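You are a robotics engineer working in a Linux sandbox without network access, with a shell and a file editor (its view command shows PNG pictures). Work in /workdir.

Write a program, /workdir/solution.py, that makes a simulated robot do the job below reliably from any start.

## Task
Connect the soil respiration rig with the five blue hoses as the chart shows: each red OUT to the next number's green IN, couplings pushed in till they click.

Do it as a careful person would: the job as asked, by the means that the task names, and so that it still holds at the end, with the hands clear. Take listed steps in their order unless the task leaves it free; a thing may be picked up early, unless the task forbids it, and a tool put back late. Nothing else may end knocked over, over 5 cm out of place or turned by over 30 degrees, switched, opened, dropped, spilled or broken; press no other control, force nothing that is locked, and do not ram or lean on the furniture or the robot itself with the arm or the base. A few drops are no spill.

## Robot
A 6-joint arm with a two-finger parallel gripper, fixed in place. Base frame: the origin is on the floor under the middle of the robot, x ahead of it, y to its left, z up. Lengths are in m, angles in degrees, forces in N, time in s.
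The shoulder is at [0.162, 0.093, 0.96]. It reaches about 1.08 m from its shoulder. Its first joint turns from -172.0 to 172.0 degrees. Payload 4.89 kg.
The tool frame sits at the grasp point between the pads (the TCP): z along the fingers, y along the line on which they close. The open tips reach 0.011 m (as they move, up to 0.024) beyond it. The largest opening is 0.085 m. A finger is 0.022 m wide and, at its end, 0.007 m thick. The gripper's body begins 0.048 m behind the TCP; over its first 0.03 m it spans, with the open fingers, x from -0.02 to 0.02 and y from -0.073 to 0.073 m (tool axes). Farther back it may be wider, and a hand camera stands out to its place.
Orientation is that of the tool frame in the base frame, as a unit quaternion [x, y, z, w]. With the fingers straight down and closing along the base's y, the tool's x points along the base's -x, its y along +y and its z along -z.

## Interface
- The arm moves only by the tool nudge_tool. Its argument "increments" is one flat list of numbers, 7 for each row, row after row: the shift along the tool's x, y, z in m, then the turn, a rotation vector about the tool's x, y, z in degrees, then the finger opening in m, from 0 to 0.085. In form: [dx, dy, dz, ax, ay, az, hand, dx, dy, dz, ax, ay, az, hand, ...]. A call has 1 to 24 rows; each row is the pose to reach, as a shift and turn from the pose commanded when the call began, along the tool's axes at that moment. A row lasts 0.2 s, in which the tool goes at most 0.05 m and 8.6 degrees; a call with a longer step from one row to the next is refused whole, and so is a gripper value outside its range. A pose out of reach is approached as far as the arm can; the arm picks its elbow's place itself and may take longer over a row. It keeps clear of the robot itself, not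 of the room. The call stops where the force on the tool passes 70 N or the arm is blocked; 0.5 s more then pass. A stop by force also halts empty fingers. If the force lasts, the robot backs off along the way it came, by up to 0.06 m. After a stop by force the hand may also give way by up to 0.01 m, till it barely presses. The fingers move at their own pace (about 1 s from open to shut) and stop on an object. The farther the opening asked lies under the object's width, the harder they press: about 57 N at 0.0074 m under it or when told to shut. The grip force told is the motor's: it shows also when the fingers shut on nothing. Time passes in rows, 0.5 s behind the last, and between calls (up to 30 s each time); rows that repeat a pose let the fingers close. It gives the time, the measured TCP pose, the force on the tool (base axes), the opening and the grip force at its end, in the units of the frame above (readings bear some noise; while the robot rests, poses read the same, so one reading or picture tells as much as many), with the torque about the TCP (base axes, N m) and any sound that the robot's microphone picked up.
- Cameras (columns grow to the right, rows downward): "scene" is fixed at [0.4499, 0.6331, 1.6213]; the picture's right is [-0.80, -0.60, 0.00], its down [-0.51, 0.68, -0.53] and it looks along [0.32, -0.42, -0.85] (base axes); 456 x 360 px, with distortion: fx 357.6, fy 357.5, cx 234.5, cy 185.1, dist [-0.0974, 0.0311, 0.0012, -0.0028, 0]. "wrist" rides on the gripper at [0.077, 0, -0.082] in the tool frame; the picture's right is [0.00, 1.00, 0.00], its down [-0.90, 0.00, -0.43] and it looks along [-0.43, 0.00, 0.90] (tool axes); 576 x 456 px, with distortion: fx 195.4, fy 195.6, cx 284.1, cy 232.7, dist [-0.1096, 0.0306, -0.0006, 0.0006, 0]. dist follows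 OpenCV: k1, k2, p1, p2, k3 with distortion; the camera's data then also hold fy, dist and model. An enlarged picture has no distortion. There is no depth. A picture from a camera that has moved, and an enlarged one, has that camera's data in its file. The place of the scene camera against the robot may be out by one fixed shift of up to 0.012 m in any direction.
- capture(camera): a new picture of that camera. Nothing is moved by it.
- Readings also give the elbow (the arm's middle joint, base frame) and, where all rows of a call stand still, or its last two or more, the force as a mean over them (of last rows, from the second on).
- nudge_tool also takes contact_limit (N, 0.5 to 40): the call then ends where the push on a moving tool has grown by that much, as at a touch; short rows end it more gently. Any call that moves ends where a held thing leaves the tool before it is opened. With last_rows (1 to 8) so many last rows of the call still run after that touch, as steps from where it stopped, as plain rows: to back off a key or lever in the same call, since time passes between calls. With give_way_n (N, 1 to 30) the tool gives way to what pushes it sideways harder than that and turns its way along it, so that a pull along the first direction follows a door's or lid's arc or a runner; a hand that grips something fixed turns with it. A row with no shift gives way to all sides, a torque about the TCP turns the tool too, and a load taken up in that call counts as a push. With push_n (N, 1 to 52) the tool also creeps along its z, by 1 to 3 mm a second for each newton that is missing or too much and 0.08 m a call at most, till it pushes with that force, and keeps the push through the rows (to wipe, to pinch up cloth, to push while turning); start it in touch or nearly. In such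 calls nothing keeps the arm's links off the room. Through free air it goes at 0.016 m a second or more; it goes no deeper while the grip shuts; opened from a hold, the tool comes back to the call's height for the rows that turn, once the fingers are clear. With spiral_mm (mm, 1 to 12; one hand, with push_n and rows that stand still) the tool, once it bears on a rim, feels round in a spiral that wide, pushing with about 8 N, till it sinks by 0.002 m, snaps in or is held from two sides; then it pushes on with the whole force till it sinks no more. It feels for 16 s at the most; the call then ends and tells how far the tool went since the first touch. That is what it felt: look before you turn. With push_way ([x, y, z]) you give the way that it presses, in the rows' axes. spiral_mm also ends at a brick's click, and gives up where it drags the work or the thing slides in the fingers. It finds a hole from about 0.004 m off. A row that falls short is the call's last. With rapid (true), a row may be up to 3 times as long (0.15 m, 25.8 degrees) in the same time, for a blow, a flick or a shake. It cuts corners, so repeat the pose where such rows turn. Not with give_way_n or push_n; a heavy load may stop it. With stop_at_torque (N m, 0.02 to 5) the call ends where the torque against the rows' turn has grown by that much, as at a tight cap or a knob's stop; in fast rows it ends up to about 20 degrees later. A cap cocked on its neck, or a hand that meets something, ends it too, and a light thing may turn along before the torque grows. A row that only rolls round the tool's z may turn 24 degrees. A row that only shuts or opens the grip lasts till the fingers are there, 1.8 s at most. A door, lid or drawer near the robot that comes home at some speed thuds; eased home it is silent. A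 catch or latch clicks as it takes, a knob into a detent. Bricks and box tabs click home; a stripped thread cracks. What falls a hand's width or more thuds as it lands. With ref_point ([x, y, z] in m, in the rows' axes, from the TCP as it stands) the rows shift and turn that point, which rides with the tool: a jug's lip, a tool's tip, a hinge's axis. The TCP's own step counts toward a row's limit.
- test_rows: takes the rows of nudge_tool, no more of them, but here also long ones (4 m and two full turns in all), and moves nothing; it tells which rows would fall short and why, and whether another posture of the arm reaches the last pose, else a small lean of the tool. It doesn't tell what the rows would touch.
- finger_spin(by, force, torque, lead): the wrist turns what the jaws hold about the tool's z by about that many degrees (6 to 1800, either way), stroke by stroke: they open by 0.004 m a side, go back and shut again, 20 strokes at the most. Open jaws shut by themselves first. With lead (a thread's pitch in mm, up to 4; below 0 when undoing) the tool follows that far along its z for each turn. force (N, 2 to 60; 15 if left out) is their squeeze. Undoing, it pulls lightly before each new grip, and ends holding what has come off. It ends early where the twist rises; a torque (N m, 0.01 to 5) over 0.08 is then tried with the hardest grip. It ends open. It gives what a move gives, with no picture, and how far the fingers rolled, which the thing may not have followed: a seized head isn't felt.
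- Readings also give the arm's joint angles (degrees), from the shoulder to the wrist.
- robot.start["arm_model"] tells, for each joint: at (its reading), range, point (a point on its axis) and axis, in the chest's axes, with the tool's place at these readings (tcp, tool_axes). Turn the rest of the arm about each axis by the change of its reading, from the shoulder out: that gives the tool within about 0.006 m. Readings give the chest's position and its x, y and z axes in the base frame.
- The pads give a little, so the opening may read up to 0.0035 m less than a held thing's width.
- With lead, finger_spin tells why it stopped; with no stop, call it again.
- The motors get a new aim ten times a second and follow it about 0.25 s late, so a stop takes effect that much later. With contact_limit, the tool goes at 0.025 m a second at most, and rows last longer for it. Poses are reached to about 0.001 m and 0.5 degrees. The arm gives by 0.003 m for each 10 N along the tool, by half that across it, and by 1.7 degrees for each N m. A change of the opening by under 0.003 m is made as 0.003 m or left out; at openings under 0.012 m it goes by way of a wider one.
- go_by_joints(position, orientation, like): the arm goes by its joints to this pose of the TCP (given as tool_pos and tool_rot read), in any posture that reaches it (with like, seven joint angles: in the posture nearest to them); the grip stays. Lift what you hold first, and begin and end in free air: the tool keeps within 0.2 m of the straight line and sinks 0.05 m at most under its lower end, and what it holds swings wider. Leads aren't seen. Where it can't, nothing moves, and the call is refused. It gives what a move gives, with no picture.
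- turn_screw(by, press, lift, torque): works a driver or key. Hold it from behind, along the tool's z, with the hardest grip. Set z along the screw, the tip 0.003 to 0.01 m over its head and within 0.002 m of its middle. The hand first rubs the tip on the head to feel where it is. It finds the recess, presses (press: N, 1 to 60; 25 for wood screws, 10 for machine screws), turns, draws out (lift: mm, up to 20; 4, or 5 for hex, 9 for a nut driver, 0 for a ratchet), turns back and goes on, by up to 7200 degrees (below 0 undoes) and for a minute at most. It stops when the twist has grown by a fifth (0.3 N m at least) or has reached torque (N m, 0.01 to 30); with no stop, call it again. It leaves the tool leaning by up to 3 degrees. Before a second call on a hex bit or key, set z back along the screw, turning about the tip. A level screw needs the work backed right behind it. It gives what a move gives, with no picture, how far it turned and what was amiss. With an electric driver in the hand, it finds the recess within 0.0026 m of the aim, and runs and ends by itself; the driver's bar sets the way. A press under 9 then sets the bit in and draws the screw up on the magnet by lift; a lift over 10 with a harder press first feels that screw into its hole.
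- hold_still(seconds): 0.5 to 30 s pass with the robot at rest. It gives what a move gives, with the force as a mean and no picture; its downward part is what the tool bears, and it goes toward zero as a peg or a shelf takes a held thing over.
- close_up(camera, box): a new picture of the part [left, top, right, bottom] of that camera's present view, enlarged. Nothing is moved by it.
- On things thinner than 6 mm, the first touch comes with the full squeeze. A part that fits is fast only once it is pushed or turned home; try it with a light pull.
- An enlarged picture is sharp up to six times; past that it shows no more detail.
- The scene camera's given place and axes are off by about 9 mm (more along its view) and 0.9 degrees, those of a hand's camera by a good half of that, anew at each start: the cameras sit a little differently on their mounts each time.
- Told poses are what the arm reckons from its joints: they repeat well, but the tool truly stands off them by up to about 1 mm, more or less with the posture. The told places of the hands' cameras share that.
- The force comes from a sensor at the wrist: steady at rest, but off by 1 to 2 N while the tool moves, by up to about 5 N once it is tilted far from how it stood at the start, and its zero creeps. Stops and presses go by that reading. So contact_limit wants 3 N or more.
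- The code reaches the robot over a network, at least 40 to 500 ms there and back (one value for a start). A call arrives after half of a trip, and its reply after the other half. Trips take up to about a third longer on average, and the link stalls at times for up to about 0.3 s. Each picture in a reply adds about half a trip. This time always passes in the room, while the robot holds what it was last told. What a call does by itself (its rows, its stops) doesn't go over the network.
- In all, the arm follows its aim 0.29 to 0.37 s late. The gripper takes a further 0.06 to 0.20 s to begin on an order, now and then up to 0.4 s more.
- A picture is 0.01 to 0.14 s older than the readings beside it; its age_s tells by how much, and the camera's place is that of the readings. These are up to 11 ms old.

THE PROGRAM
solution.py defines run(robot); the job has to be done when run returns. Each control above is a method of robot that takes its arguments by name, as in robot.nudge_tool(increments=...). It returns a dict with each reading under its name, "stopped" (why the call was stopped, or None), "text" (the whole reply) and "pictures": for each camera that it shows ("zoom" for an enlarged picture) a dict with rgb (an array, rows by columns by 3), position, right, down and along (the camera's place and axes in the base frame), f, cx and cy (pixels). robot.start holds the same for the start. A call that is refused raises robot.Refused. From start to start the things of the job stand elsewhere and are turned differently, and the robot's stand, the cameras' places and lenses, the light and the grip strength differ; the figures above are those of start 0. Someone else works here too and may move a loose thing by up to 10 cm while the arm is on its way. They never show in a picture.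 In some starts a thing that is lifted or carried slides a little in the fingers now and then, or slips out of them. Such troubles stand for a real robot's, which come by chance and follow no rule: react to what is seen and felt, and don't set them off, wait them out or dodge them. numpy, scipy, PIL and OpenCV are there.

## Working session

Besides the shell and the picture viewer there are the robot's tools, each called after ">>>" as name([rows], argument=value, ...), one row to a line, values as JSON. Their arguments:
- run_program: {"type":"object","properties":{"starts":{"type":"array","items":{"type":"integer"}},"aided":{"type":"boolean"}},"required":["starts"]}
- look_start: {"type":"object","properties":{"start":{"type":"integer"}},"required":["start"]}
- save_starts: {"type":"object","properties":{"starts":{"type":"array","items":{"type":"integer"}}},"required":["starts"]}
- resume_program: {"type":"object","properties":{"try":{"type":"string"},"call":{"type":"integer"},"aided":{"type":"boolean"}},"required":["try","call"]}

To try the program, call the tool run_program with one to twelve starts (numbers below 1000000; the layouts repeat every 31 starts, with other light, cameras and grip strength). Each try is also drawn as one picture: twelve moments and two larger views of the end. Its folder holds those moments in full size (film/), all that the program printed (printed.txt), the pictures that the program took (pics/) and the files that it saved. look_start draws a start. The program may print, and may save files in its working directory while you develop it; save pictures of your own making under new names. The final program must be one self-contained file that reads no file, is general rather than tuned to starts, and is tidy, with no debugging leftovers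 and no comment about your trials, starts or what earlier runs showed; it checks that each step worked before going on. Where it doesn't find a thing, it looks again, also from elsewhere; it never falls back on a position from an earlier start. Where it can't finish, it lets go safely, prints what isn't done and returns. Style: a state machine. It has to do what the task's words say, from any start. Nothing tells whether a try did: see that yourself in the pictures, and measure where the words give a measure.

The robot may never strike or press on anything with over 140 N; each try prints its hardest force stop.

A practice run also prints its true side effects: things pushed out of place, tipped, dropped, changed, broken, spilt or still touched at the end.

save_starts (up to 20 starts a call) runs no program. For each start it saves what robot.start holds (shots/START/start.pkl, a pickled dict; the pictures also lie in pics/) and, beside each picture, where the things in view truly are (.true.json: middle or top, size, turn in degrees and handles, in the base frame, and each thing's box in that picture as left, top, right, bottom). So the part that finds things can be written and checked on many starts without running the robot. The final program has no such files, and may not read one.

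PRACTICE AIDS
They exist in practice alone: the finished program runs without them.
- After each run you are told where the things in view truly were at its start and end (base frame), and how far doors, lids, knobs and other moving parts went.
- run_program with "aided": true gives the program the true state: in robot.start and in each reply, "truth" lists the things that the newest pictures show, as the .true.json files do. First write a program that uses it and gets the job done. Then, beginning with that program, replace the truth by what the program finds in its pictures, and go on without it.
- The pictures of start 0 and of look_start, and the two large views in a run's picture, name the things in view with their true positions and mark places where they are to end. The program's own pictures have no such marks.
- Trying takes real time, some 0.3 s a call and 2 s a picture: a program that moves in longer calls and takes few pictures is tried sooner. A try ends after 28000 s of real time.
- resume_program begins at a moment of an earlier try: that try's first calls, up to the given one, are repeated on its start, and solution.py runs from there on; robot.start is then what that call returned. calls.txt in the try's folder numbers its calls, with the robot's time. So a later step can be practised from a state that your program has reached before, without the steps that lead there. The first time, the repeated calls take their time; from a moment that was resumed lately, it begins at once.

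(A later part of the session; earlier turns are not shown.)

```bash
cd /workdir && ls && wc -l src/*.py dev.py off.py && cat src/00_head.py src/05_const.py src/10_base.py src/20_arm.py src/30_eye.py
```

```text
__pycache__
build.sh
dev.py
lib0.py
mont.py
off.py
pics
runs
shots
show.sh
solution.py
src
start0
tab.py
   13 src/00_head.py
   20 src/05_const.py
   89 src/10_base.py
  146 src/20_arm.py
   53 src/30_eye.py
  155 src/40_rig.py
  134 src/50_coupling.py
   84 src/60_table.py
   52 src/70_hand.py
  383 src/80_job.py
   69 dev.py
   34 off.py
 1232 total
import collections
import enum
import functools
import itertools

import cv2
import numpy as np
from scipy import ndimage
from scipy.optimize import least_squares
from scipy.spatial.distance import cdist
from scipy.spatial.transform import Rotation

X, Y, Z = np.eye(3)

# The rig, in m.
PORT_HEIGHT = 0.107         # top of a port over the table
PORT_PAIR = 0.04            # between the two ports of one station
COLLAR_RADIUS = 0.011
LID_HEIGHT, LID_FRONT, LID_BACK = 0.097, -0.017, 0.055     # over the table, and ahead of the row of ports
BOARD_HEIGHT, BOARD_FRONT = 0.010, -0.031
ARCH_HEIGHT = 0.27          # a connected hose's top over the table

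# A coupling, along its axis from its middle towards its tip, in m.
TIP, SLEEVE_FRONT, SLEEVE_BACK, FERRULE_BACK = 0.0245, 0.0115, -0.0145, -0.0245
TIP_RADIUS, SLEEVE_RADIUS, FERRULE_RADIUS, HOSE_RADIUS = 0.0032, 0.0079, 0.0045, 0.003
SEATED = 0.012              # the middle of a coupling that has clicked, over its port
HOSE_LENGTH = 0.315         # between the ferrules
HANG_ASIDE, HANG_BELOW = 0.057, 0.064   # where the free coupling hangs from an upright one

# The hand, in m.
PAD_END, PAD_HALF = 0.0235, 0.011       # the pads' ends beyond the TCP when they hold a sleeve; half their width
CLEAR_ROWS = 0.56           # the share of the hand camera's picture that lies above the fingers
WRIST_ROOM = 0.095          # kept between the wrist's joints and the table


def unit(v):
    v = np.asarray(v, float)
    return v / np.linalg.norm(v, axis=-1, keepdims=True)


def norm(v):
    return float(np.linalg.norm(v))


def turn(axis, degrees):
    return Rotation.from_rotvec(unit(axis) * degrees, degrees=True).as_matrix()


def rotvec(matrix):
    return Rotation.from_matrix(matrix).as_rotvec(degrees=True)


def angle(a, b):
    return float(np.degrees(np.arccos(np.clip(unit(a) @ unit(b), -1, 1))))


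def across(v, axis):
    """The part of v that is square to the unit vector axis."""
    return v - np.sum(v * axis, -1, keepdims=True) * axis


class View:
    """One picture with its camera model; mount corrects the told place of the camera."""

    def __init__(self, picture, mount=None):
        self.rgb = np.asarray(picture["rgb"])
        self.f = np.array([picture["f"], picture.get("fy", picture["f"])], float)
        self.centre = np.array([picture["cx"], picture["cy"]], float)
        self.dist = np.array(picture.get("dist", np.zeros(5)), float)
        self.told_pos = np.array(picture["position"], float)
        axes = np.stack([picture["right"], picture["down"], picture["along"]], 1)
        self.told_rot = Rotation.from_matrix(axes).as_matrix()
        self.size = np.array(self.rgb.shape[1::-1])
        self.set_mount(np.zeros(6) if mount is None else mount)

    def set_mount(self, mount):
        self.pos = self.told_pos + self.told_rot @ mount[:3]
        self.rot = self.told_rot @ Rotation.from_rotvec(mount[3:]).as_matrix()

    def project(self, points):
        """Pixels of points; those behind or far beside the camera land far outside."""
        q = (np.asarray(points) - self.pos) @ self.rot
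        depth = np.maximum(q[..., 2], 1e-4)
        x, y = q[..., 0] / depth, q[..., 1] / depth
        k1, k2, p1, p2 = self.dist[:4]
        r2 = np.minimum(x * x + y * y, 25.0)
        k = 1 + k1 * r2 + k2 * r2 * r2
        u = x * k + 2 * p1 * x * y + p2 * (r2 + 2 * x * x)
        v = y * k + p1 * (r2 + 2 * y * y) + 2 * p2 * x * y
        return np.clip(np.stack([u, v], -1) * self.f + self.centre, -1e4, 1e4)

    def rays(self, pixels):
        pixels = np.asarray(pixels, float)
        lens = np.array([[self.f[0], 0, self.centre[0]], [0, self.f[1], self.centre[1]], [0, 0, 1]])
        flat = cv2.undistortPointsIter(pixels.reshape(-1, 1, 2), lens, self.dist, None, None,
                                       (cv2.TERM_CRITERIA_COUNT, 30, 0)).reshape(-1, 2)
        rays = unit(np.c_[flat, np.ones(len(flat))]) @ self.rot.T
        return rays.reshape(pixels.shape[:-1] + (3,))

    def sees(self, points, margin=0):
        pixels = self.project(points)
        return np.all((pixels >= margin) & (pixels <= self.size - 1 - margin), -1)

    def tones(self):
        """Two values a pixel: the logarithm of its brightness, and how blue it is."""
        r, g, b = np.moveaxis(cv2.GaussianBlur(self.rgb.astype(np.float32), (0, 0), 0.7), -1, 0)
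        return np.dstack([np.log((r + g + b) / 3 + 10), (b - r) / (b + r + 30)])

    def sample(self, points, image=None):
        """The tones, or the values of image, where points are seen; not a number outside the picture."""
        image = self.tones if image is None else image
        pixels = self.project(points).astype(np.float32).reshape(-1, 2)
        block = np.resize(pixels, (len(pixels) // 1024 + 1, 1024, 2))
        values = cv2.remap(image, block, None, cv2.INTER_LINEAR, borderValue=(np.nan,) * 4)
        return values.reshape(block.size // 2, -1)[:len(pixels)].reshape(points.shape[:-1] + image.shape[2:])


def level_grid(low, high, z, step):
    """Points of a level rectangle; rows run along x, columns along y."""
    x, y = np.meshgrid(np.arange(low[0], high[0], step), np.arange(low[1], high[1], step), indexing="ij")
    return np.stack([x, y, np.full_like(x, z)], -1)


class Setback(Exception):
    """A step did not work; the state machine decides how to go on."""


class Kinematics:
    """The arm's joints, used to stay inside their ranges."""

    USED = [0, 1, 3, 4, 5, 6]

    def __init__(self, start):
        model = start["arm_model"]
        self.origin = np.array(start["chest position"], float)
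        self.at = np.array(model["at"], float)[self.USED]
        self.low, self.high = np.array(model["range"], float)[self.USED].T
        self.points = np.array(model["point"], float)[self.USED]
        self.axes = unit(np.array(model["axis"], float)[self.USED])
        self.tcp = np.array(model["tcp"], float)
        self.tool = Rotation.from_matrix(np.array(model["tool_axes"], float).T).as_matrix()

    def forward(self, joints):
        """Tool position and rotation, and each joint's point and axis."""
        turns = Rotation.from_rotvec(self.axes * (joints - self.at)[:, None], degrees=True).as_matrix()
        rot, shift, points, axes = np.eye(3), self.origin, [], []
        for point, axis, step in zip(self.points, self.axes, turns):
            points.append(rot @ point + shift)
            axes.append(rot @ axis)
            rot = rot @ step
            shift = points[-1] - rot @ point
        return rot @ self.tcp + shift, rot @ self.tool, np.array(points), np.array(axes)

    def solve(self, pos, rot, seed, margin=1.5):
        """Joint angles for a pose in the posture of seed, or None."""
        joints = np.array(seed, float)
        for _ in range(40):
            at, held, points, axes = self.forward(joints)
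            error = np.r_[pos - at, 0.3 * np.radians(rotvec(rot @ held.T))]
            if norm(error) < 2e-4:
                joints[5] = (joints[5] + 180) % 360 - 180
                inside = np.all((joints > self.low + margin) & (joints < self.high - margin))
                return joints if inside and joints[2] > 12 and 15 < joints[4] < 165 else None
            jacobian = np.c_[np.cross(axes, at - points), 0.3 * axes].T
            step = np.degrees(np.linalg.solve(jacobian.T @ jacobian + 1e-5 * np.eye(6), jacobian.T @ error))
            joints += step * min(1.0, 20 / np.abs(step[:5]).max(initial=1e-9))
        return None


class Arm:
    """Moves in the base frame, on top of the robot's rows."""

    def __init__(self, robot):
        self.robot = robot
        self.kinematics = Kinematics(robot.start)
        self.opening = float(robot.start["finger_gap"])
        self.floor = -np.inf
        self.clicked = False
        self.read(robot.start)

    def read(self, reply):
        self.reply = reply
        self.pos = np.array(reply["tool_pos"], float)
        self.rot = Rotation.from_quat(reply["tool_rot"]).as_matrix()
        self.joints = np.array(reply["joint angles"], float)[Kinematics.USED]
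        self.gap = float(reply["finger_gap"])
        self.force = np.array(reply.get("mean force", reply["contact_force"]), float)
        self.clicked |= any(sound in str(reply.get("heard")) for sound in ("snap", "click"))
        return reply

    def solve(self, pos, rot, margin=1.5):
        """Joint angles for a pose, from a seed that has the elbow up and the wrist unflipped."""
        heading = np.degrees(np.arctan2(pos[1], pos[0])) - 10
        seed = np.array([heading, 30, 100, 150, 90, 0.0])
        held = self.kinematics.forward(seed)[1]
        seed[5] = np.degrees(np.arctan2(rot[:, 0] @ held[:, 1], rot[:, 0] @ held[:, 0]))
        joints = self.kinematics.solve(pos, rot, seed, margin)
        if joints is None or self.kinematics.forward(joints)[2][3:, 2].min() < self.floor + WRIST_ROOM:
            return None
        return joints

    def reaches(self, places, rot, margin=2.5):
        """Whether the tool can go through these places, turned as rot, with no joint at its end."""
        solved = [self.solve(pos, rot, margin) for pos in places]
        return all(joints is not None for joints in solved) and np.ptp(solved, axis=0).max() < 90

    def rows(self, poses, **options):
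        """Runs poses, given in the base frame, as the rows of one call."""
        rows = [np.r_[self.rot.T @ (pos - self.pos), rotvec(self.rot.T @ rot), self.opening] for pos, rot in poses]
        return self.read(self.robot.nudge_tool(increments=np.concatenate(rows).tolist(), **options))

    def path(self, pos, rot, step, swing):
        """A straight line on which the tool turns as the joints do, so never through a joint's end."""
        goal = self.solve(pos, rot, 0.5)
        if goal is None:
            raise Setback("a pose is out of reach")
        shares = np.linspace(0, 1, 41)
        turns = Rotation.from_matrix([self.kinematics.forward(self.joints + s * (goal - self.joints))[1]
                                      for s in shares])
        longest = np.degrees((turns[1:] * turns[:-1].inv()).magnitude()).max() * 40
        count = int(max(norm(pos - self.pos) / step, longest / swing)) + 1
        slack = rotvec(turns[0].as_matrix().T @ self.rot)
        poses = []
        for s in np.arange(1, count) / count:
            held = self.kinematics.forward(self.joints + s * (goal - self.joints))[1]
            poses.append((self.pos + s * (pos - self.pos),
                          held @ Rotation.from_rotvec((1 - s) * slack, degrees=True).as_matrix()))
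        return poses + [(pos, rot)]

    def move(self, pos=None, rot=None, opening=None, step=0.035, swing=7.0, **options):
        """Goes to a pose, or raises a setback."""
        pos = self.pos if pos is None else np.asarray(pos, float)
        rot = self.rot if rot is None else rot
        if opening is not None:
            self.opening = float(opening)
        while True:
            poses = self.path(pos, rot, step, swing)
            if self.rows(poses[:20], **options)["stopped"]:
                raise Setback("the arm " + self.reply["stopped"].split(";")[0])
            if len(poses) <= 20:
                break
        if norm(pos - self.pos) > 0.01:
            raise Setback("the arm fell short of a pose")

    def settle(self, pos, rot):
        """Takes out what a move has left."""
        if norm(pos - self.pos) > 0.0004 or norm(rotvec(self.rot.T @ rot)) > 0.4:
            self.move(pos, rot, step=0.004, swing=2.0)

    def press_down(self, lowest, most):
        """Presses in short steps till the tool is at height lowest, bears most newtons or a click is heard.
        The push is then taken off again."""
        begin, idle, asked = self.pos, self.force[2], 0.0
        while self.pos[2] > lowest and self.force[2] - idle < most and not self.clicked and asked < 0.07:
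            asked += 0.003
            if self.rows([(self.pos - 0.003 * Z, self.rot)] * 2)["stopped"]:
                raise Setback("a push " + self.reply["stopped"].split(";")[0])
        reached = self.pos[2]
        self.rows([(self.pos + (asked - (begin[2] - reached)) * Z, self.rot)] * 2)
        return reached

    def grip(self, opening):
        self.opening = float(opening)
        self.rows([(self.pos, self.rot)])

    def rest(self, seconds):
        self.read(self.robot.hold_still(seconds=seconds))


class Eye:
    """The hand camera: aims it and takes pictures."""

    def __init__(self, robot, arm):
        self.robot, self.arm = robot, arm
        self.mount = np.zeros(6)
        self.lens = self.picture()
        self.place = arm.rot.T @ (self.lens.told_pos - arm.pos)
        self.axes = arm.rot.T @ self.lens.told_rot

    def picture(self, box=None):
        if box is None:
            reply = self.robot.capture(camera="wrist")
        else:
            reply = self.robot.close_up(camera="wrist", box=[int(round(edge)) for edge in box])
        return View(next(iter(reply["pictures"].values())), self.mount)

    def pixels(self, points):
        """Where points lie in the camera's present view."""
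        self.lens.told_pos = self.arm.pos + self.arm.rot @ self.place
        self.lens.told_rot = self.arm.rot @ self.axes
        self.lens.set_mount(self.mount)
        return self.lens.project(points)

    def enlarge(self, points, clear=True):
        """An enlarged picture that holds these points, if wanted only from above the fingers."""
        size = self.lens.size
        limit = size * [1, CLEAR_ROWS if clear else 1]
        pixels = np.clip(self.pixels(np.reshape(points, (-1, 3))), 0, limit)
        share = max(((pixels.max(0) - pixels.min(0)) / size).max(), 1 / 6)
        half = np.minimum(size * share, limit) / 2
        middle = np.clip((pixels.max(0) + pixels.min(0)) / 2, half, limit - half)
        return self.picture(np.r_[middle - half, middle + half])

    def pose_for(self, eye, target, heading, raise_by=20.0):
        """The tool's pose that shows target from eye, raise_by degrees above the picture's middle."""
        along = unit(target - eye)
        right = unit(across(np.cross(Z, heading), along))
        camera = turn(right, -raise_by) @ np.stack([right, np.cross(along, right), along], 1)
        rot = camera @ self.axes.T
        return eye - rot @ self.place, rot

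    def go(self, eye, target, heading, raise_by=20.0, opening=None):
        """Looks at target from eye, or from as near to it as the arm reaches."""
        home = np.array([0.5, 0.1, eye[2]])
        for share, swivel in itertools.product(np.arange(0, 0.8, 0.05), (0, 14, -14)):
            pos, rot = self.pose_for(eye + share * (home - eye), target, turn(Z, swivel) @ heading, raise_by)
            if self.arm.solve(pos, rot, 4.0) is not None:
                self.arm.move(pos, rot, opening)
                return
        raise Setback("a viewpoint is out of reach")
```

```bash
cd /workdir && cat src/40_rig.py src/50_coupling.py
```

```text
def find_rings(view):
    """Red and green patches with a round hole: (red?, the hole's pixel)."""
    r, g, b = np.moveaxis(cv2.GaussianBlur(view.rgb.astype(np.float32), (0, 0), 0.6), -1, 0)
    total = r + g + b + 30
    rings = []
    for red, score in ((True, (r - 1.5 * g) / total), (False, (g - np.maximum(r, b)) / total)):
        coloured = score[score > 0.05]
        if coloured.size < 30:
            continue
        mask = (score > max(0.04, 0.4 * np.percentile(coloured, 70))).astype(np.uint8)
        outlines, tree = cv2.findContours(mask, cv2.RETR_CCOMP, cv2.CHAIN_APPROX_NONE)
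        for outline, links in zip(outlines, tree[0] if outlines else []):
            if links[3] < 0 or len(outline) < 10:
                continue
            middle, sides, tilt = cv2.fitEllipse(outline)
            if cv2.contourArea(outline) < 0.88 * np.pi * sides[0] * sides[1] / 4:
                continue
            around = np.zeros_like(mask)
            cv2.ellipse(around, (middle, (1.6 * sides[0], 1.6 * sides[1]), tilt), 1, 1)
            if around.any() and mask[around > 0].mean() > 0.9:
                rings.append((red, np.array(middle)))
    return rings


def gather_rings(views, rings, z, reach, baseline=0.05):
    """Groups the rings whose rays meet at height z: (place, red?, [(view, pixel), ...])."""
    groups = []
    for view, found in zip(views, rings):
        for red, pixel in found:
            ray = view.rays(pixel)
            if ray[2] > -0.3:
                continue
            place = view.pos + ray * (z - view.pos[2]) / ray[2]
            for places, colour, seen in groups:
                if colour == red and norm(np.mean(places, 0) - place) < reach:
                    places.append(place)
                    seen.append((view, pixel))
                    break
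            else:
                groups.append(([place], red, [(view, pixel)]))
    return [(np.mean(places, 0), red, seen) for places, red, seen in groups
            if max(norm(view.pos - seen[0][0].pos) for view, _ in seen) >= baseline]


def in_one_row(groups, tolerance):
    """The most groups that lie on one line."""
    best = []
    for first, _, _ in groups:
        for second, _, _ in groups:
            if norm(second - first) > 0.1:
                way = unit(second - first)
                row = [group for group in groups if norm(across(group[0] - first, way)) < tolerance]
                best = max(best, row, key=len)
    return best


def rough_ports(views):
    """The places of the ports, at whichever height the views agree best; none if they don't agree."""
    rings = [find_rings(view) for view in views]
    top = min(view.pos[2] for view in views) - 0.1
    heights = np.arange(0.55, top, 0.005)
    counts = np.array([len(in_one_row(gather_rings(views, rings, z, 0.012), 0.01)) for z in heights], float)
    if counts.max() < 4:
        return None
    z = heights[np.argmax(ndimage.gaussian_filter1d(counts, 2))]
    return np.array([place for place, _, _ in in_one_row(gather_rings(views, rings, z, 0.02, 0.0), 0.012)])


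def calibrate(views, z):
    """Fits the ports' places and the camera's mount together: (mount, places, red?)."""
    rings = [find_rings(view) for view in views]
    mount = np.zeros(6)
    for reach in (0.018, 0.004):
        ports = in_one_row(gather_rings(views, rings, z, reach), 0.008)
        if len(ports) < 4:
            raise Setback("too few ports are seen")

        def misfit(values):
            for view in views:
                view.set_mount(values[:6])
            errors = [(view.project(place) - pixel) * norm(place - view.pos) / view.f
                      for place, (_, _, seen) in zip(values[6:].reshape(-1, 3), ports) for view, pixel in seen]
            return 1000 * np.concatenate(errors + [values[:3] * 0.03, values[3:6] * 0.015])

        fit = least_squares(misfit, np.concatenate([mount] + [place for place, _, _ in ports]),
                            loss="soft_l1", f_scale=0.3, x_scale=0.001)
        if np.median(np.abs(misfit(fit.x))) > 1.0 and reach < 0.01:
            raise Setback("the views of the ports do not agree")
        mount, z = fit.x[:6], float(np.median(fit.x[8::3]))
    ports = in_one_row(gather_rings(views, rings, z, 0.006, 0.0), 0.004)
    return mount, np.array([place for place, _, _ in ports]), [red for _, red, _ in ports]


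class Port:
    """One port; state is None while it is free, else "in" or, once its coupling is seen to be home, "home"."""

    def __init__(self, place, red, station):
        self.place, self.red, self.state = place, red, None
        self.name = f"{'OUT' if red else 'IN'} {station}"


class Rig:
    """The row of ports. Its frame: ahead points from the robot's side to the chart, left along the row."""

    def __init__(self, places):
        self.middle = (places.max(0) + places.min(0)) / 2
        way = np.linalg.svd((places - places.mean(0))[:, :2])[2][0]
        ahead = np.array([way[1], -way[0], 0.0])
        self.ahead = ahead * np.sign(ahead @ self.middle)
        self.left = np.cross(Z, self.ahead)
        self.table = float(np.median(places[:, 2])) - PORT_HEIGHT
        self.ports, self.links = [], []

    def at(self, ahead, left, up):
        """A point from the middle of the row of ports; up counts from the table."""
        ahead, left, up = (np.asarray(value, float)[..., None] for value in (ahead, left, up))
        return self.middle * [1, 1, 0] + ahead * self.ahead + left * self.left + (up + self.table) * Z

    def local(self, points):
        offset = points - self.at(0, 0, 0)
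        return np.stack([offset @ self.ahead, offset @ self.left, offset[..., 2]], -1)

    def chain(self, places, reds):
        """Pairs each OUT with the next station's IN; the first station has an OUT alone, the last an IN."""
        order = np.argsort(places @ self.left)
        order = order if reds[order[0]] else order[::-1]
        stations = np.split(order, np.flatnonzero(np.abs(np.diff(places[order] @ self.left)) > 1.4 * PORT_PAIR) + 1)
        if [sorted(reds[port] for port in station) for station in stations] != [[True]] + 4 * [[False, True]] + [[False]]:
            raise Setback("the ports seen do not make up the six stations")
        self.ports = [Port(places[port], reds[port], number + 1)
                      for number, station in enumerate(stations) for port in station]
        self.links = list(zip([port for port in self.ports if port.red], [port for port in self.ports if not port.red]))

    def balls(self, without=None):
        """Balls (x, y, z, radius) on the rig, on the chart behind it, and on the hoses that stand in its ports."""
        reach = np.abs(self.local(np.array([port.place for port in self.ports]))[:, 1]).max() + 0.06
        profile = ([(BOARD_FRONT, BOARD_HEIGHT)] + [(LID_FRONT, up) for up in np.arange(LID_HEIGHT, 0, -0.008)]
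                   + [(ahead, LID_HEIGHT) for ahead in np.arange(LID_FRONT, LID_BACK, 0.008)]
                   + [(0.11 + 0.2 * up, up) for up in np.arange(0, 0.3, 0.02)])
        ahead, up = np.array(profile).T
        surface = self.at(ahead[:, None], np.arange(-reach, reach, 0.008), up[:, None]).reshape(-1, 3)
        balls = [np.c_[surface, np.zeros(len(surface))]]
        for port in self.ports:
            if port is not without:
                balls.append([[*(port.place - 0.007 * Z), COLLAR_RADIUS]])
            if port is not without and port.state:
                heights = np.arange(0.006, 0.13, 0.006)
                balls.append(np.c_[port.place + heights[:, None] * Z, np.where(heights < 0.025, SLEEVE_RADIUS, 0.005)])
        for first, second in self.links:
            if first.state and second.state:
                top = np.linspace(first.place, second.place, 12) + (ARCH_HEIGHT - PORT_HEIGHT - 0.025) * Z
                balls.append(np.c_[top, np.full(len(top), 0.02)])
        return np.concatenate(balls)


Coupling = collections.namedtuple("Coupling", "middle axis score")


# Edges of a coupling: how they show, and whether they can be trusted between the fingers.
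DARK, ANY, BLUE_INSIDE, BLUE_OUTSIDE = range(4)
FLANKS = [  # look, trusted, radius, places along the axis
    (DARK, False, SLEEVE_RADIUS, np.linspace(SLEEVE_BACK + 0.002, SLEEVE_FRONT - 0.002, 7)),
    (ANY, True, TIP_RADIUS, np.array([0.015, 0.018, 0.021])),
    (ANY, True, FERRULE_RADIUS, np.array([-0.019, -0.021, -0.023])),
    (BLUE_INSIDE, False, HOSE_RADIUS, np.array([-0.029, -0.032]))]
ENDS = [  # look, trusted, place along the axis, radius of the end face, radius of what stands on it, places across
    (ANY, True, TIP, 0.002, 0.0, np.array([-0.001, 0.001])),
    (DARK, True, SLEEVE_FRONT, 0.0074, TIP_RADIUS, np.array([-6.2, -5.2, -4.2, -2, -0.7, 0.7, 2, 4.2, 5.2, 6.2]) / 1000),
    (DARK, False, SLEEVE_BACK, 0.0074, FERRULE_RADIUS, np.array([-6, -3, -1, 1, 3, 6]) / 1000),
    (BLUE_OUTSIDE, True, FERRULE_BACK, 0.0038, HOSE_RADIUS, np.array([-1.8, -0.6, 0.6, 1.8]) / 1000)]


def outline(view, middles, axes):
    """The outlines of couplings as the view sees them: points, ways outwards, looks, trusted?"""
    middles, axes = middles[:, None], axes[:, None]
    to_eye = view.pos - middles
    near = unit(across(to_eye, axes))
    side = np.cross(axes, near)
    height = np.sum(to_eye * axes, -1, keepdims=True)
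    edges = []
    for (look, trusted, radius, along), sign in itertools.product(FLANKS, (-1, 1)):
        edges.append((middles + along[:, None] * axes + sign * radius * side, sign * side, look, trusted))
    for look, trusted, along, radius, inner, offsets in ENDS:
        offsets, out = offsets[:, None], np.sign(along)
        rim = np.sqrt(radius ** 2 - offsets ** 2)
        on_face = np.where(np.abs(offsets) < inner, np.sqrt(np.abs(inner ** 2 - offsets ** 2)), -rim)
        nearness = np.where(out * (height - along) > 0, on_face, rim)
        edges.append((middles + along * axes + offsets * side + nearness * near, out * axes, look, trusted))
    counts = [points.shape[1] for points, _, _, _ in edges]
    points, ways, looks, trusted = zip(*edges)
    return (np.concatenate(points, 1), np.repeat(np.concatenate(ways, 1), counts, 1),
            np.repeat(looks, counts), np.repeat(trusted, counts))


def likeness(views, middles, axes, blur, held=False):
    """How well couplings at these poses fit the pictures, with edges taken as about blur wide."""
    total, count = np.zeros(len(middles)), np.zeros(len(middles))
    for view in views:
        points, ways, looks, trusted = outline(view, middles, axes)
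        width = max(blur, 1.2 * norm(middles[0] - view.pos) / view.f[0])
        step = sum(view.sample(points + w * ways) - view.sample(points - w * ways) for w in (width / 2, width)) / 2
        lighter, bluer = step[..., 0], step[..., 1]
        other = np.hypot(lighter, bluer)
        edges = np.choose(looks, [lighter, 0.5 * other, np.maximum(-bluer, 0.4 * other), 2 * bluer])
        edges = np.sign(edges) * (np.sqrt(np.abs(edges) + 0.05) - np.sqrt(0.05))
        core = view.sample(middles[:, None] + np.array([5, 0, -5, -10, -30, -35])[:, None] / 1000 * axes[:, None])
        sleeve, hose = core[:, :4].max(1), core[:, 4:].mean(1)
        body = (np.minimum(hose[:, 1] - sleeve[:, 1], 0.2) + np.minimum(hose[:, 1], 0.2)
                + 0.5 * np.minimum(hose[:, 0] - sleeve[:, 0], 0.3))
        score = edges[:, trusted].mean(1) if held and blur < 0.0007 else edges.mean(1) + 0.6 * (body - 0.55)
        total += np.nan_to_num(score)
        count += np.isfinite(score)
    return total / np.maximum(count, min(2, len(views)))


def refine(views, guess, spread, swing, rounds=16, held=False):
    """Improves a coupling's pose by drawing ever narrower samples round it; spread in m, swing in degrees."""
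    random = np.random.default_rng(0)
    first = unit(np.cross(guess.axis, np.eye(3)[np.argmin(np.abs(guess.axis))]))
    tilts = np.radians(swing) * np.stack([first, np.cross(guess.axis, first)])
    mean, scatter = np.zeros(5), np.eye(5)
    for blur in np.geomspace(0.002, 0.0002, rounds):
        draws = random.multivariate_normal(mean, scatter, 250)
        middles, axes = guess.middle + draws[:, :3] * spread, unit(guess.axis + draws[:, 3:] @ tilts)
        best = draws[np.argsort(0.002 * np.sum(draws ** 2, 1) - likeness(views, middles, axes, blur, held))[:40]]
        scatter = 0.3 * scatter + 0.8 * (best - mean).T @ (best - mean) / len(best)
        mean = best.mean(0)
    middle, axis = guess.middle + mean[:3] * spread, unit(guess.axis + mean[3:] @ tilts)
    return Coupling(middle, axis, float(likeness(views, middle[None], axis[None], 0.001)[0]))


def directions(way, cone, step=12):
    """Unit vectors within cone degrees of way, about step degrees apart."""
    count = int(41253 / step ** 2)
    z = np.linspace(-1, 1, count)
    azimuth = np.arange(count) * np.pi * (3 - np.sqrt(5))
    every = np.stack([np.sqrt(1 - z * z) * np.cos(azimuth), np.sqrt(1 - z * z) * np.sin(azimuth), z], 1)
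    return every[every @ way >= np.cos(np.radians(cone))]


def seen_by_all(views, points, value):
    """The least value(tones) that the views show at points, of those that see them, two at least."""
    values = np.array([value(view.sample(points)) for view in views])
    enough = np.isfinite(values).sum(0) >= min(2, len(views))
    return np.where(enough, np.fmin.reduce(values, 0), -np.inf)


def find_couplings(views, spots, axes, most, least=0.15):
    """Couplings with their middles near spots and their axes near one of axes, the best first."""
    darkness = seen_by_all(views, spots, lambda tones: -tones[..., 0] - 3 * np.maximum(tones[..., 1] - 0.15, 0))
    order = np.argsort(-darkness)[:6000]
    spots, darkness = spots[order], darkness[order]
    spots = spots[darkness > darkness[0] - 0.9]
    middles, axes = np.repeat(spots, len(axes), 0), np.tile(axes, (len(spots), 1))
    for along in (-0.03, -0.036):
        blue = seen_by_all(views, middles + along * axes, lambda tones: tones[..., 1]) > 0.15
        middles, axes = middles[blue], axes[blue]
    if not len(middles):
        return []
    pick = np.random.default_rng(0).permutation(len(middles))[:30000]
    middles, axes = middles[pick], axes[pick]
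    scores = likeness(views, middles, axes, 0.003)
    found = []
    for _ in range(2 * most + 2):
        best = np.argmax(scores)
        if scores[best] < 0.3 * least:
            break
        coupling = refine(views, Coupling(middles[best], axes[best], 0), 0.002, 8, 10)
        for middle in (middles[best], coupling.middle):
            scores[np.linalg.norm(middles - middle, axis=1) < 0.011] = -1
        if coupling.score > least and all(norm(coupling.middle - other.middle) > 0.012 for other in found):
            found.append(coupling)
    return sorted(found, key=lambda coupling: -coupling.score)[:most]


def box_grid(middle, half, step):
    """Points that fill a box."""
    ranges = [np.arange(-reach, reach + step / 2, step) for reach in np.broadcast_to(half, 3)]
    return middle + np.stack(np.meshgrid(*ranges, indexing="ij"), -1).reshape(-1, 3)


def best_of(views, middles, axes, blur):
    """The likest of every middle with every axis."""
    middles, axes = np.repeat(middles, len(axes), 0), np.tile(axes, (len(middles), 1))
    scores = likeness(views, middles, axes, blur)
    best = np.argmax(scores)
    return Coupling(middles[best], axes[best], float(scores[best]))
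```

```bash
cd /workdir && cat src/60_table.py src/70_hand.py
```

```text
def hose_evidence(views, points):
    """How clearly the views agree on the middle of a blue hose at points, from 0 to about 1."""
    total, count = 0, 0
    for view in views:
        sharp = np.clip((view.tones[..., 1] - 0.05) / 0.25, 0, 1)
        value = view.sample(points, cv2.GaussianBlur(sharp, (0, 0), view.f[0] / 235))
        total, count = total + np.nan_to_num(value), count + np.isfinite(value)
    return total / np.maximum(count, 2)


def body_of(coupling):
    """Balls (x, y, z, radius) that make up a coupling."""
    along = np.array([0.021, 0.015, 0.005, -0.002, -0.008, -0.021])
    radii = [TIP_RADIUS] * 2 + [SLEEVE_RADIUS + 0.001] * 3 + [FERRULE_RADIUS]
    return np.c_[coupling.middle + along[:, None] * coupling.axis, radii]


class Table:
    """The loose hoses before the rig, each followed from every coupling that is seen."""

    STEP = 0.002
    LOW, HIGH = np.array([-0.46, -0.52, 0.001]), np.array([-0.03, 0.52, 0.026])

    def __init__(self, views, rig):
        self.rig = rig
        cells = np.meshgrid(*(np.arange(low, high, self.STEP) for low, high in zip(self.LOW, self.HIGH)), indexing="ij")
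        self.blue = hose_evidence(views, rig.at(*cells))
        ahead, left = np.meshgrid(*(np.arange(low, high, 0.003) for low, high in zip(self.LOW[:2], self.HIGH[:2])))
        level = np.array([turn(Z, degrees) @ X for degrees in range(0, 360, 8)])
        self.couplings = find_couplings(views, rig.at(ahead, left, 0.009).reshape(-1, 3), level, 10)
        self.hoses = [self.trace(coupling) for coupling in self.couplings]

    def trace(self, coupling, step=0.005, width=400):
        """Points along the hose of a coupling, found by keeping the best of many smooth continuations."""
        start = self.rig.local(coupling.middle + FERRULE_BACK * coupling.axis)
        heading = np.arctan2(-coupling.axis @ self.rig.left, -coupling.axis @ self.rig.ahead)
        states = np.array([[*start, heading, 0.0, 0.0]])
        paths = states[:, None, :3]
        options = np.array(list(itertools.product(np.radians([-6, -3, -1, 0, 1, 3, 6]), (-0.0007, 0, 0.0007))))
        for _ in range(round(HOSE_LENGTH / step)):
            parents = np.repeat(np.arange(len(states)), len(options))
            x, y, z, heading, bend, score = states[parents].T
            change, rise = np.tile(options, (len(states), 1)).T
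            bend = 0.8 * bend + change
            heading = heading + bend
            x, y, z = x + step * np.cos(heading), y + step * np.sin(heading), np.maximum(z + rise, 0.002)
            seen = ndimage.map_coordinates(self.blue, ((np.c_[x, y, z] - self.LOW) / self.STEP).T, order=1)
            score = score + seen - 12 * change ** 2 - 2 * bend ** 2 - 15 * abs(rise)
            order = np.argsort(-score)
            alike = np.round(np.c_[x, y, z, heading][order] / [0.001, 0.001, 0.0007, 0.08]) @ [1e9, 1e6, 1e3, 1]
            keep = order[np.sort(np.unique(alike, return_index=True)[1])[:width]]
            states = np.c_[x, y, z, heading, bend, score][keep]
            paths = np.concatenate([paths[parents[keep]], states[:, None, :3]], 1)
        return self.rig.at(*paths[0].T)

    def balls(self, index):
        hose = self.hoses[index]
        return np.r_[body_of(self.couplings[index]), np.c_[hose, np.full(len(hose), HOSE_RADIUS)]]

    def same_hose(self, first, second):
        return np.median(cdist(self.hoses[first][:, :2], self.hoses[second][:, :2]).min(1)) < 0.004

    def burden(self, index):
        """How far other hoses lie over this one where they cross it, in m; below 0 if it lies on top."""
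        ends = [other for other in range(len(self.hoses)) if self.same_hose(index, other)]
        own = np.concatenate([self.balls(end) for end in ends])
        worst = -0.008
        for other in set(range(len(self.hoses))) - set(ends):
            balls = self.balls(other)
            apart = cdist(own[:, :2], balls[:, :2]) - own[:, 3:] - balls[:, 3]
            for i, j in np.argwhere(apart < -0.002):
                near_own, near_other = apart[:, j] < 0.012, apart[i] < 0.012
                worst = max(worst, balls[near_other, 2].mean() - own[near_own, 2].mean())
        return worst

    def beside(self, index):
        """The balls of everything but this coupling and the beginning of its hose."""
        coupling = self.couplings[index]
        balls = np.concatenate([self.balls(other) for other in range(len(self.hoses))])
        offset = balls[:, :3] - coupling.middle
        own = (np.linalg.norm(across(offset, coupling.axis), axis=1) < 0.005) & (np.abs(offset @ coupling.axis) < 0.05)
        return balls[~own]


Grasp = collections.namedtuple("Grasp", "pos rot opening belly cost")


def hand_frame(axis, belly, lean):
    """The tool's rotation with the fingers lean degrees off axis towards belly, and the camera on the tip's side."""
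    cos, sin = np.cos(np.radians(lean)), np.sin(np.radians(lean))
    z, x = cos * axis + sin * belly, sin * axis - cos * belly
    return np.stack([x, np.cross(z, x), z], 1)


def hand_room(pos, rot, opening, balls, floor):
    """The least distance of pads, fingers, body, wrist and camera from the balls and the floor."""
    pad = opening / 2
    low, high = np.array([[(-PAD_HALF, pad, -0.014), (PAD_HALF, pad + 0.007, PAD_END)],
                          [(-0.009, pad, -0.025), (0.009, pad + 0.013, 0.016)],
                          [(-0.016, pad, -0.05), (0.016, pad + 0.03, -0.02)],
                          [(-0.02, 0, -0.08), (0.02, 0.066, -0.045)],
                          [(-0.062, 0, -0.3), (0.05, 0.05, -0.07)],
                          [(0.03, 0, -0.125), (0.098, 0.018, -0.07)]]).transpose(1, 0, 2)
    points = (balls[:, :3] - pos) @ rot
    points[:, 1] = np.abs(points[:, 1])
    outside = np.maximum(low - points[:, None], points[:, None] - high)
    distances = np.linalg.norm(np.maximum(outside, 0), axis=2) + np.minimum(outside.max(2), 0) - balls[:, 3:]
    up = rot[2] * [1, -np.sign(rot[2, 1]), 1]
    lowest = pos[2] + np.minimum(low * up, high * up).sum(1).min()
    return min(distances.min(initial=1.0), 3 * (lowest - floor))


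def plan_grasp(arm, coupling, balls, wanted, rolls=range(-90, 91, 15)):
    """The best way to take a coupling by its sleeve, coming as nearly along wanted as there is room; or None."""
    balls = balls[np.linalg.norm(balls[:, :3] - coupling.middle, axis=1) < 0.33]
    facing = unit(across(wanted, coupling.axis))
    lying = abs(coupling.axis[2]) < 0.5
    options = []
    for roll, skew, lean, opening in itertools.product(rolls, (0, 4, -4, 8, -8), (55, 45, 65), (0.036, 0.029, 0.024)):
        cost = abs(roll) / 30 + abs(skew) / 5 + (0.036 - opening) * 100 + abs(lean - (55 if lying else 45)) / 10
        options.append((cost, roll, skew, lean, opening))
    best = None
    for cost, roll, skew, lean, opening in sorted(options):
        if best is not None and cost >= best.cost:
            break
        belly = turn(coupling.axis, roll) @ facing
        rot = hand_frame(turn(belly, skew) @ coupling.axis, belly, lean)
        depth = 0.0 if lying else 0.004
        pos = coupling.middle - (0.002 + depth / 2) * coupling.axis + (depth - PAD_END) * rot[:, 2]
        room = min(hand_room(pos - back * belly, rot, opening, balls, arm.floor) for back in (0, 0.015, 0.04))
        cost += 1500 * max(0.003 - room, 0)
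        if (best is None or cost < best.cost) and arm.reaches([pos, pos - 0.1 * belly], rot):
            best = Grasp(pos, rot, opening, belly, cost)
    return best
```

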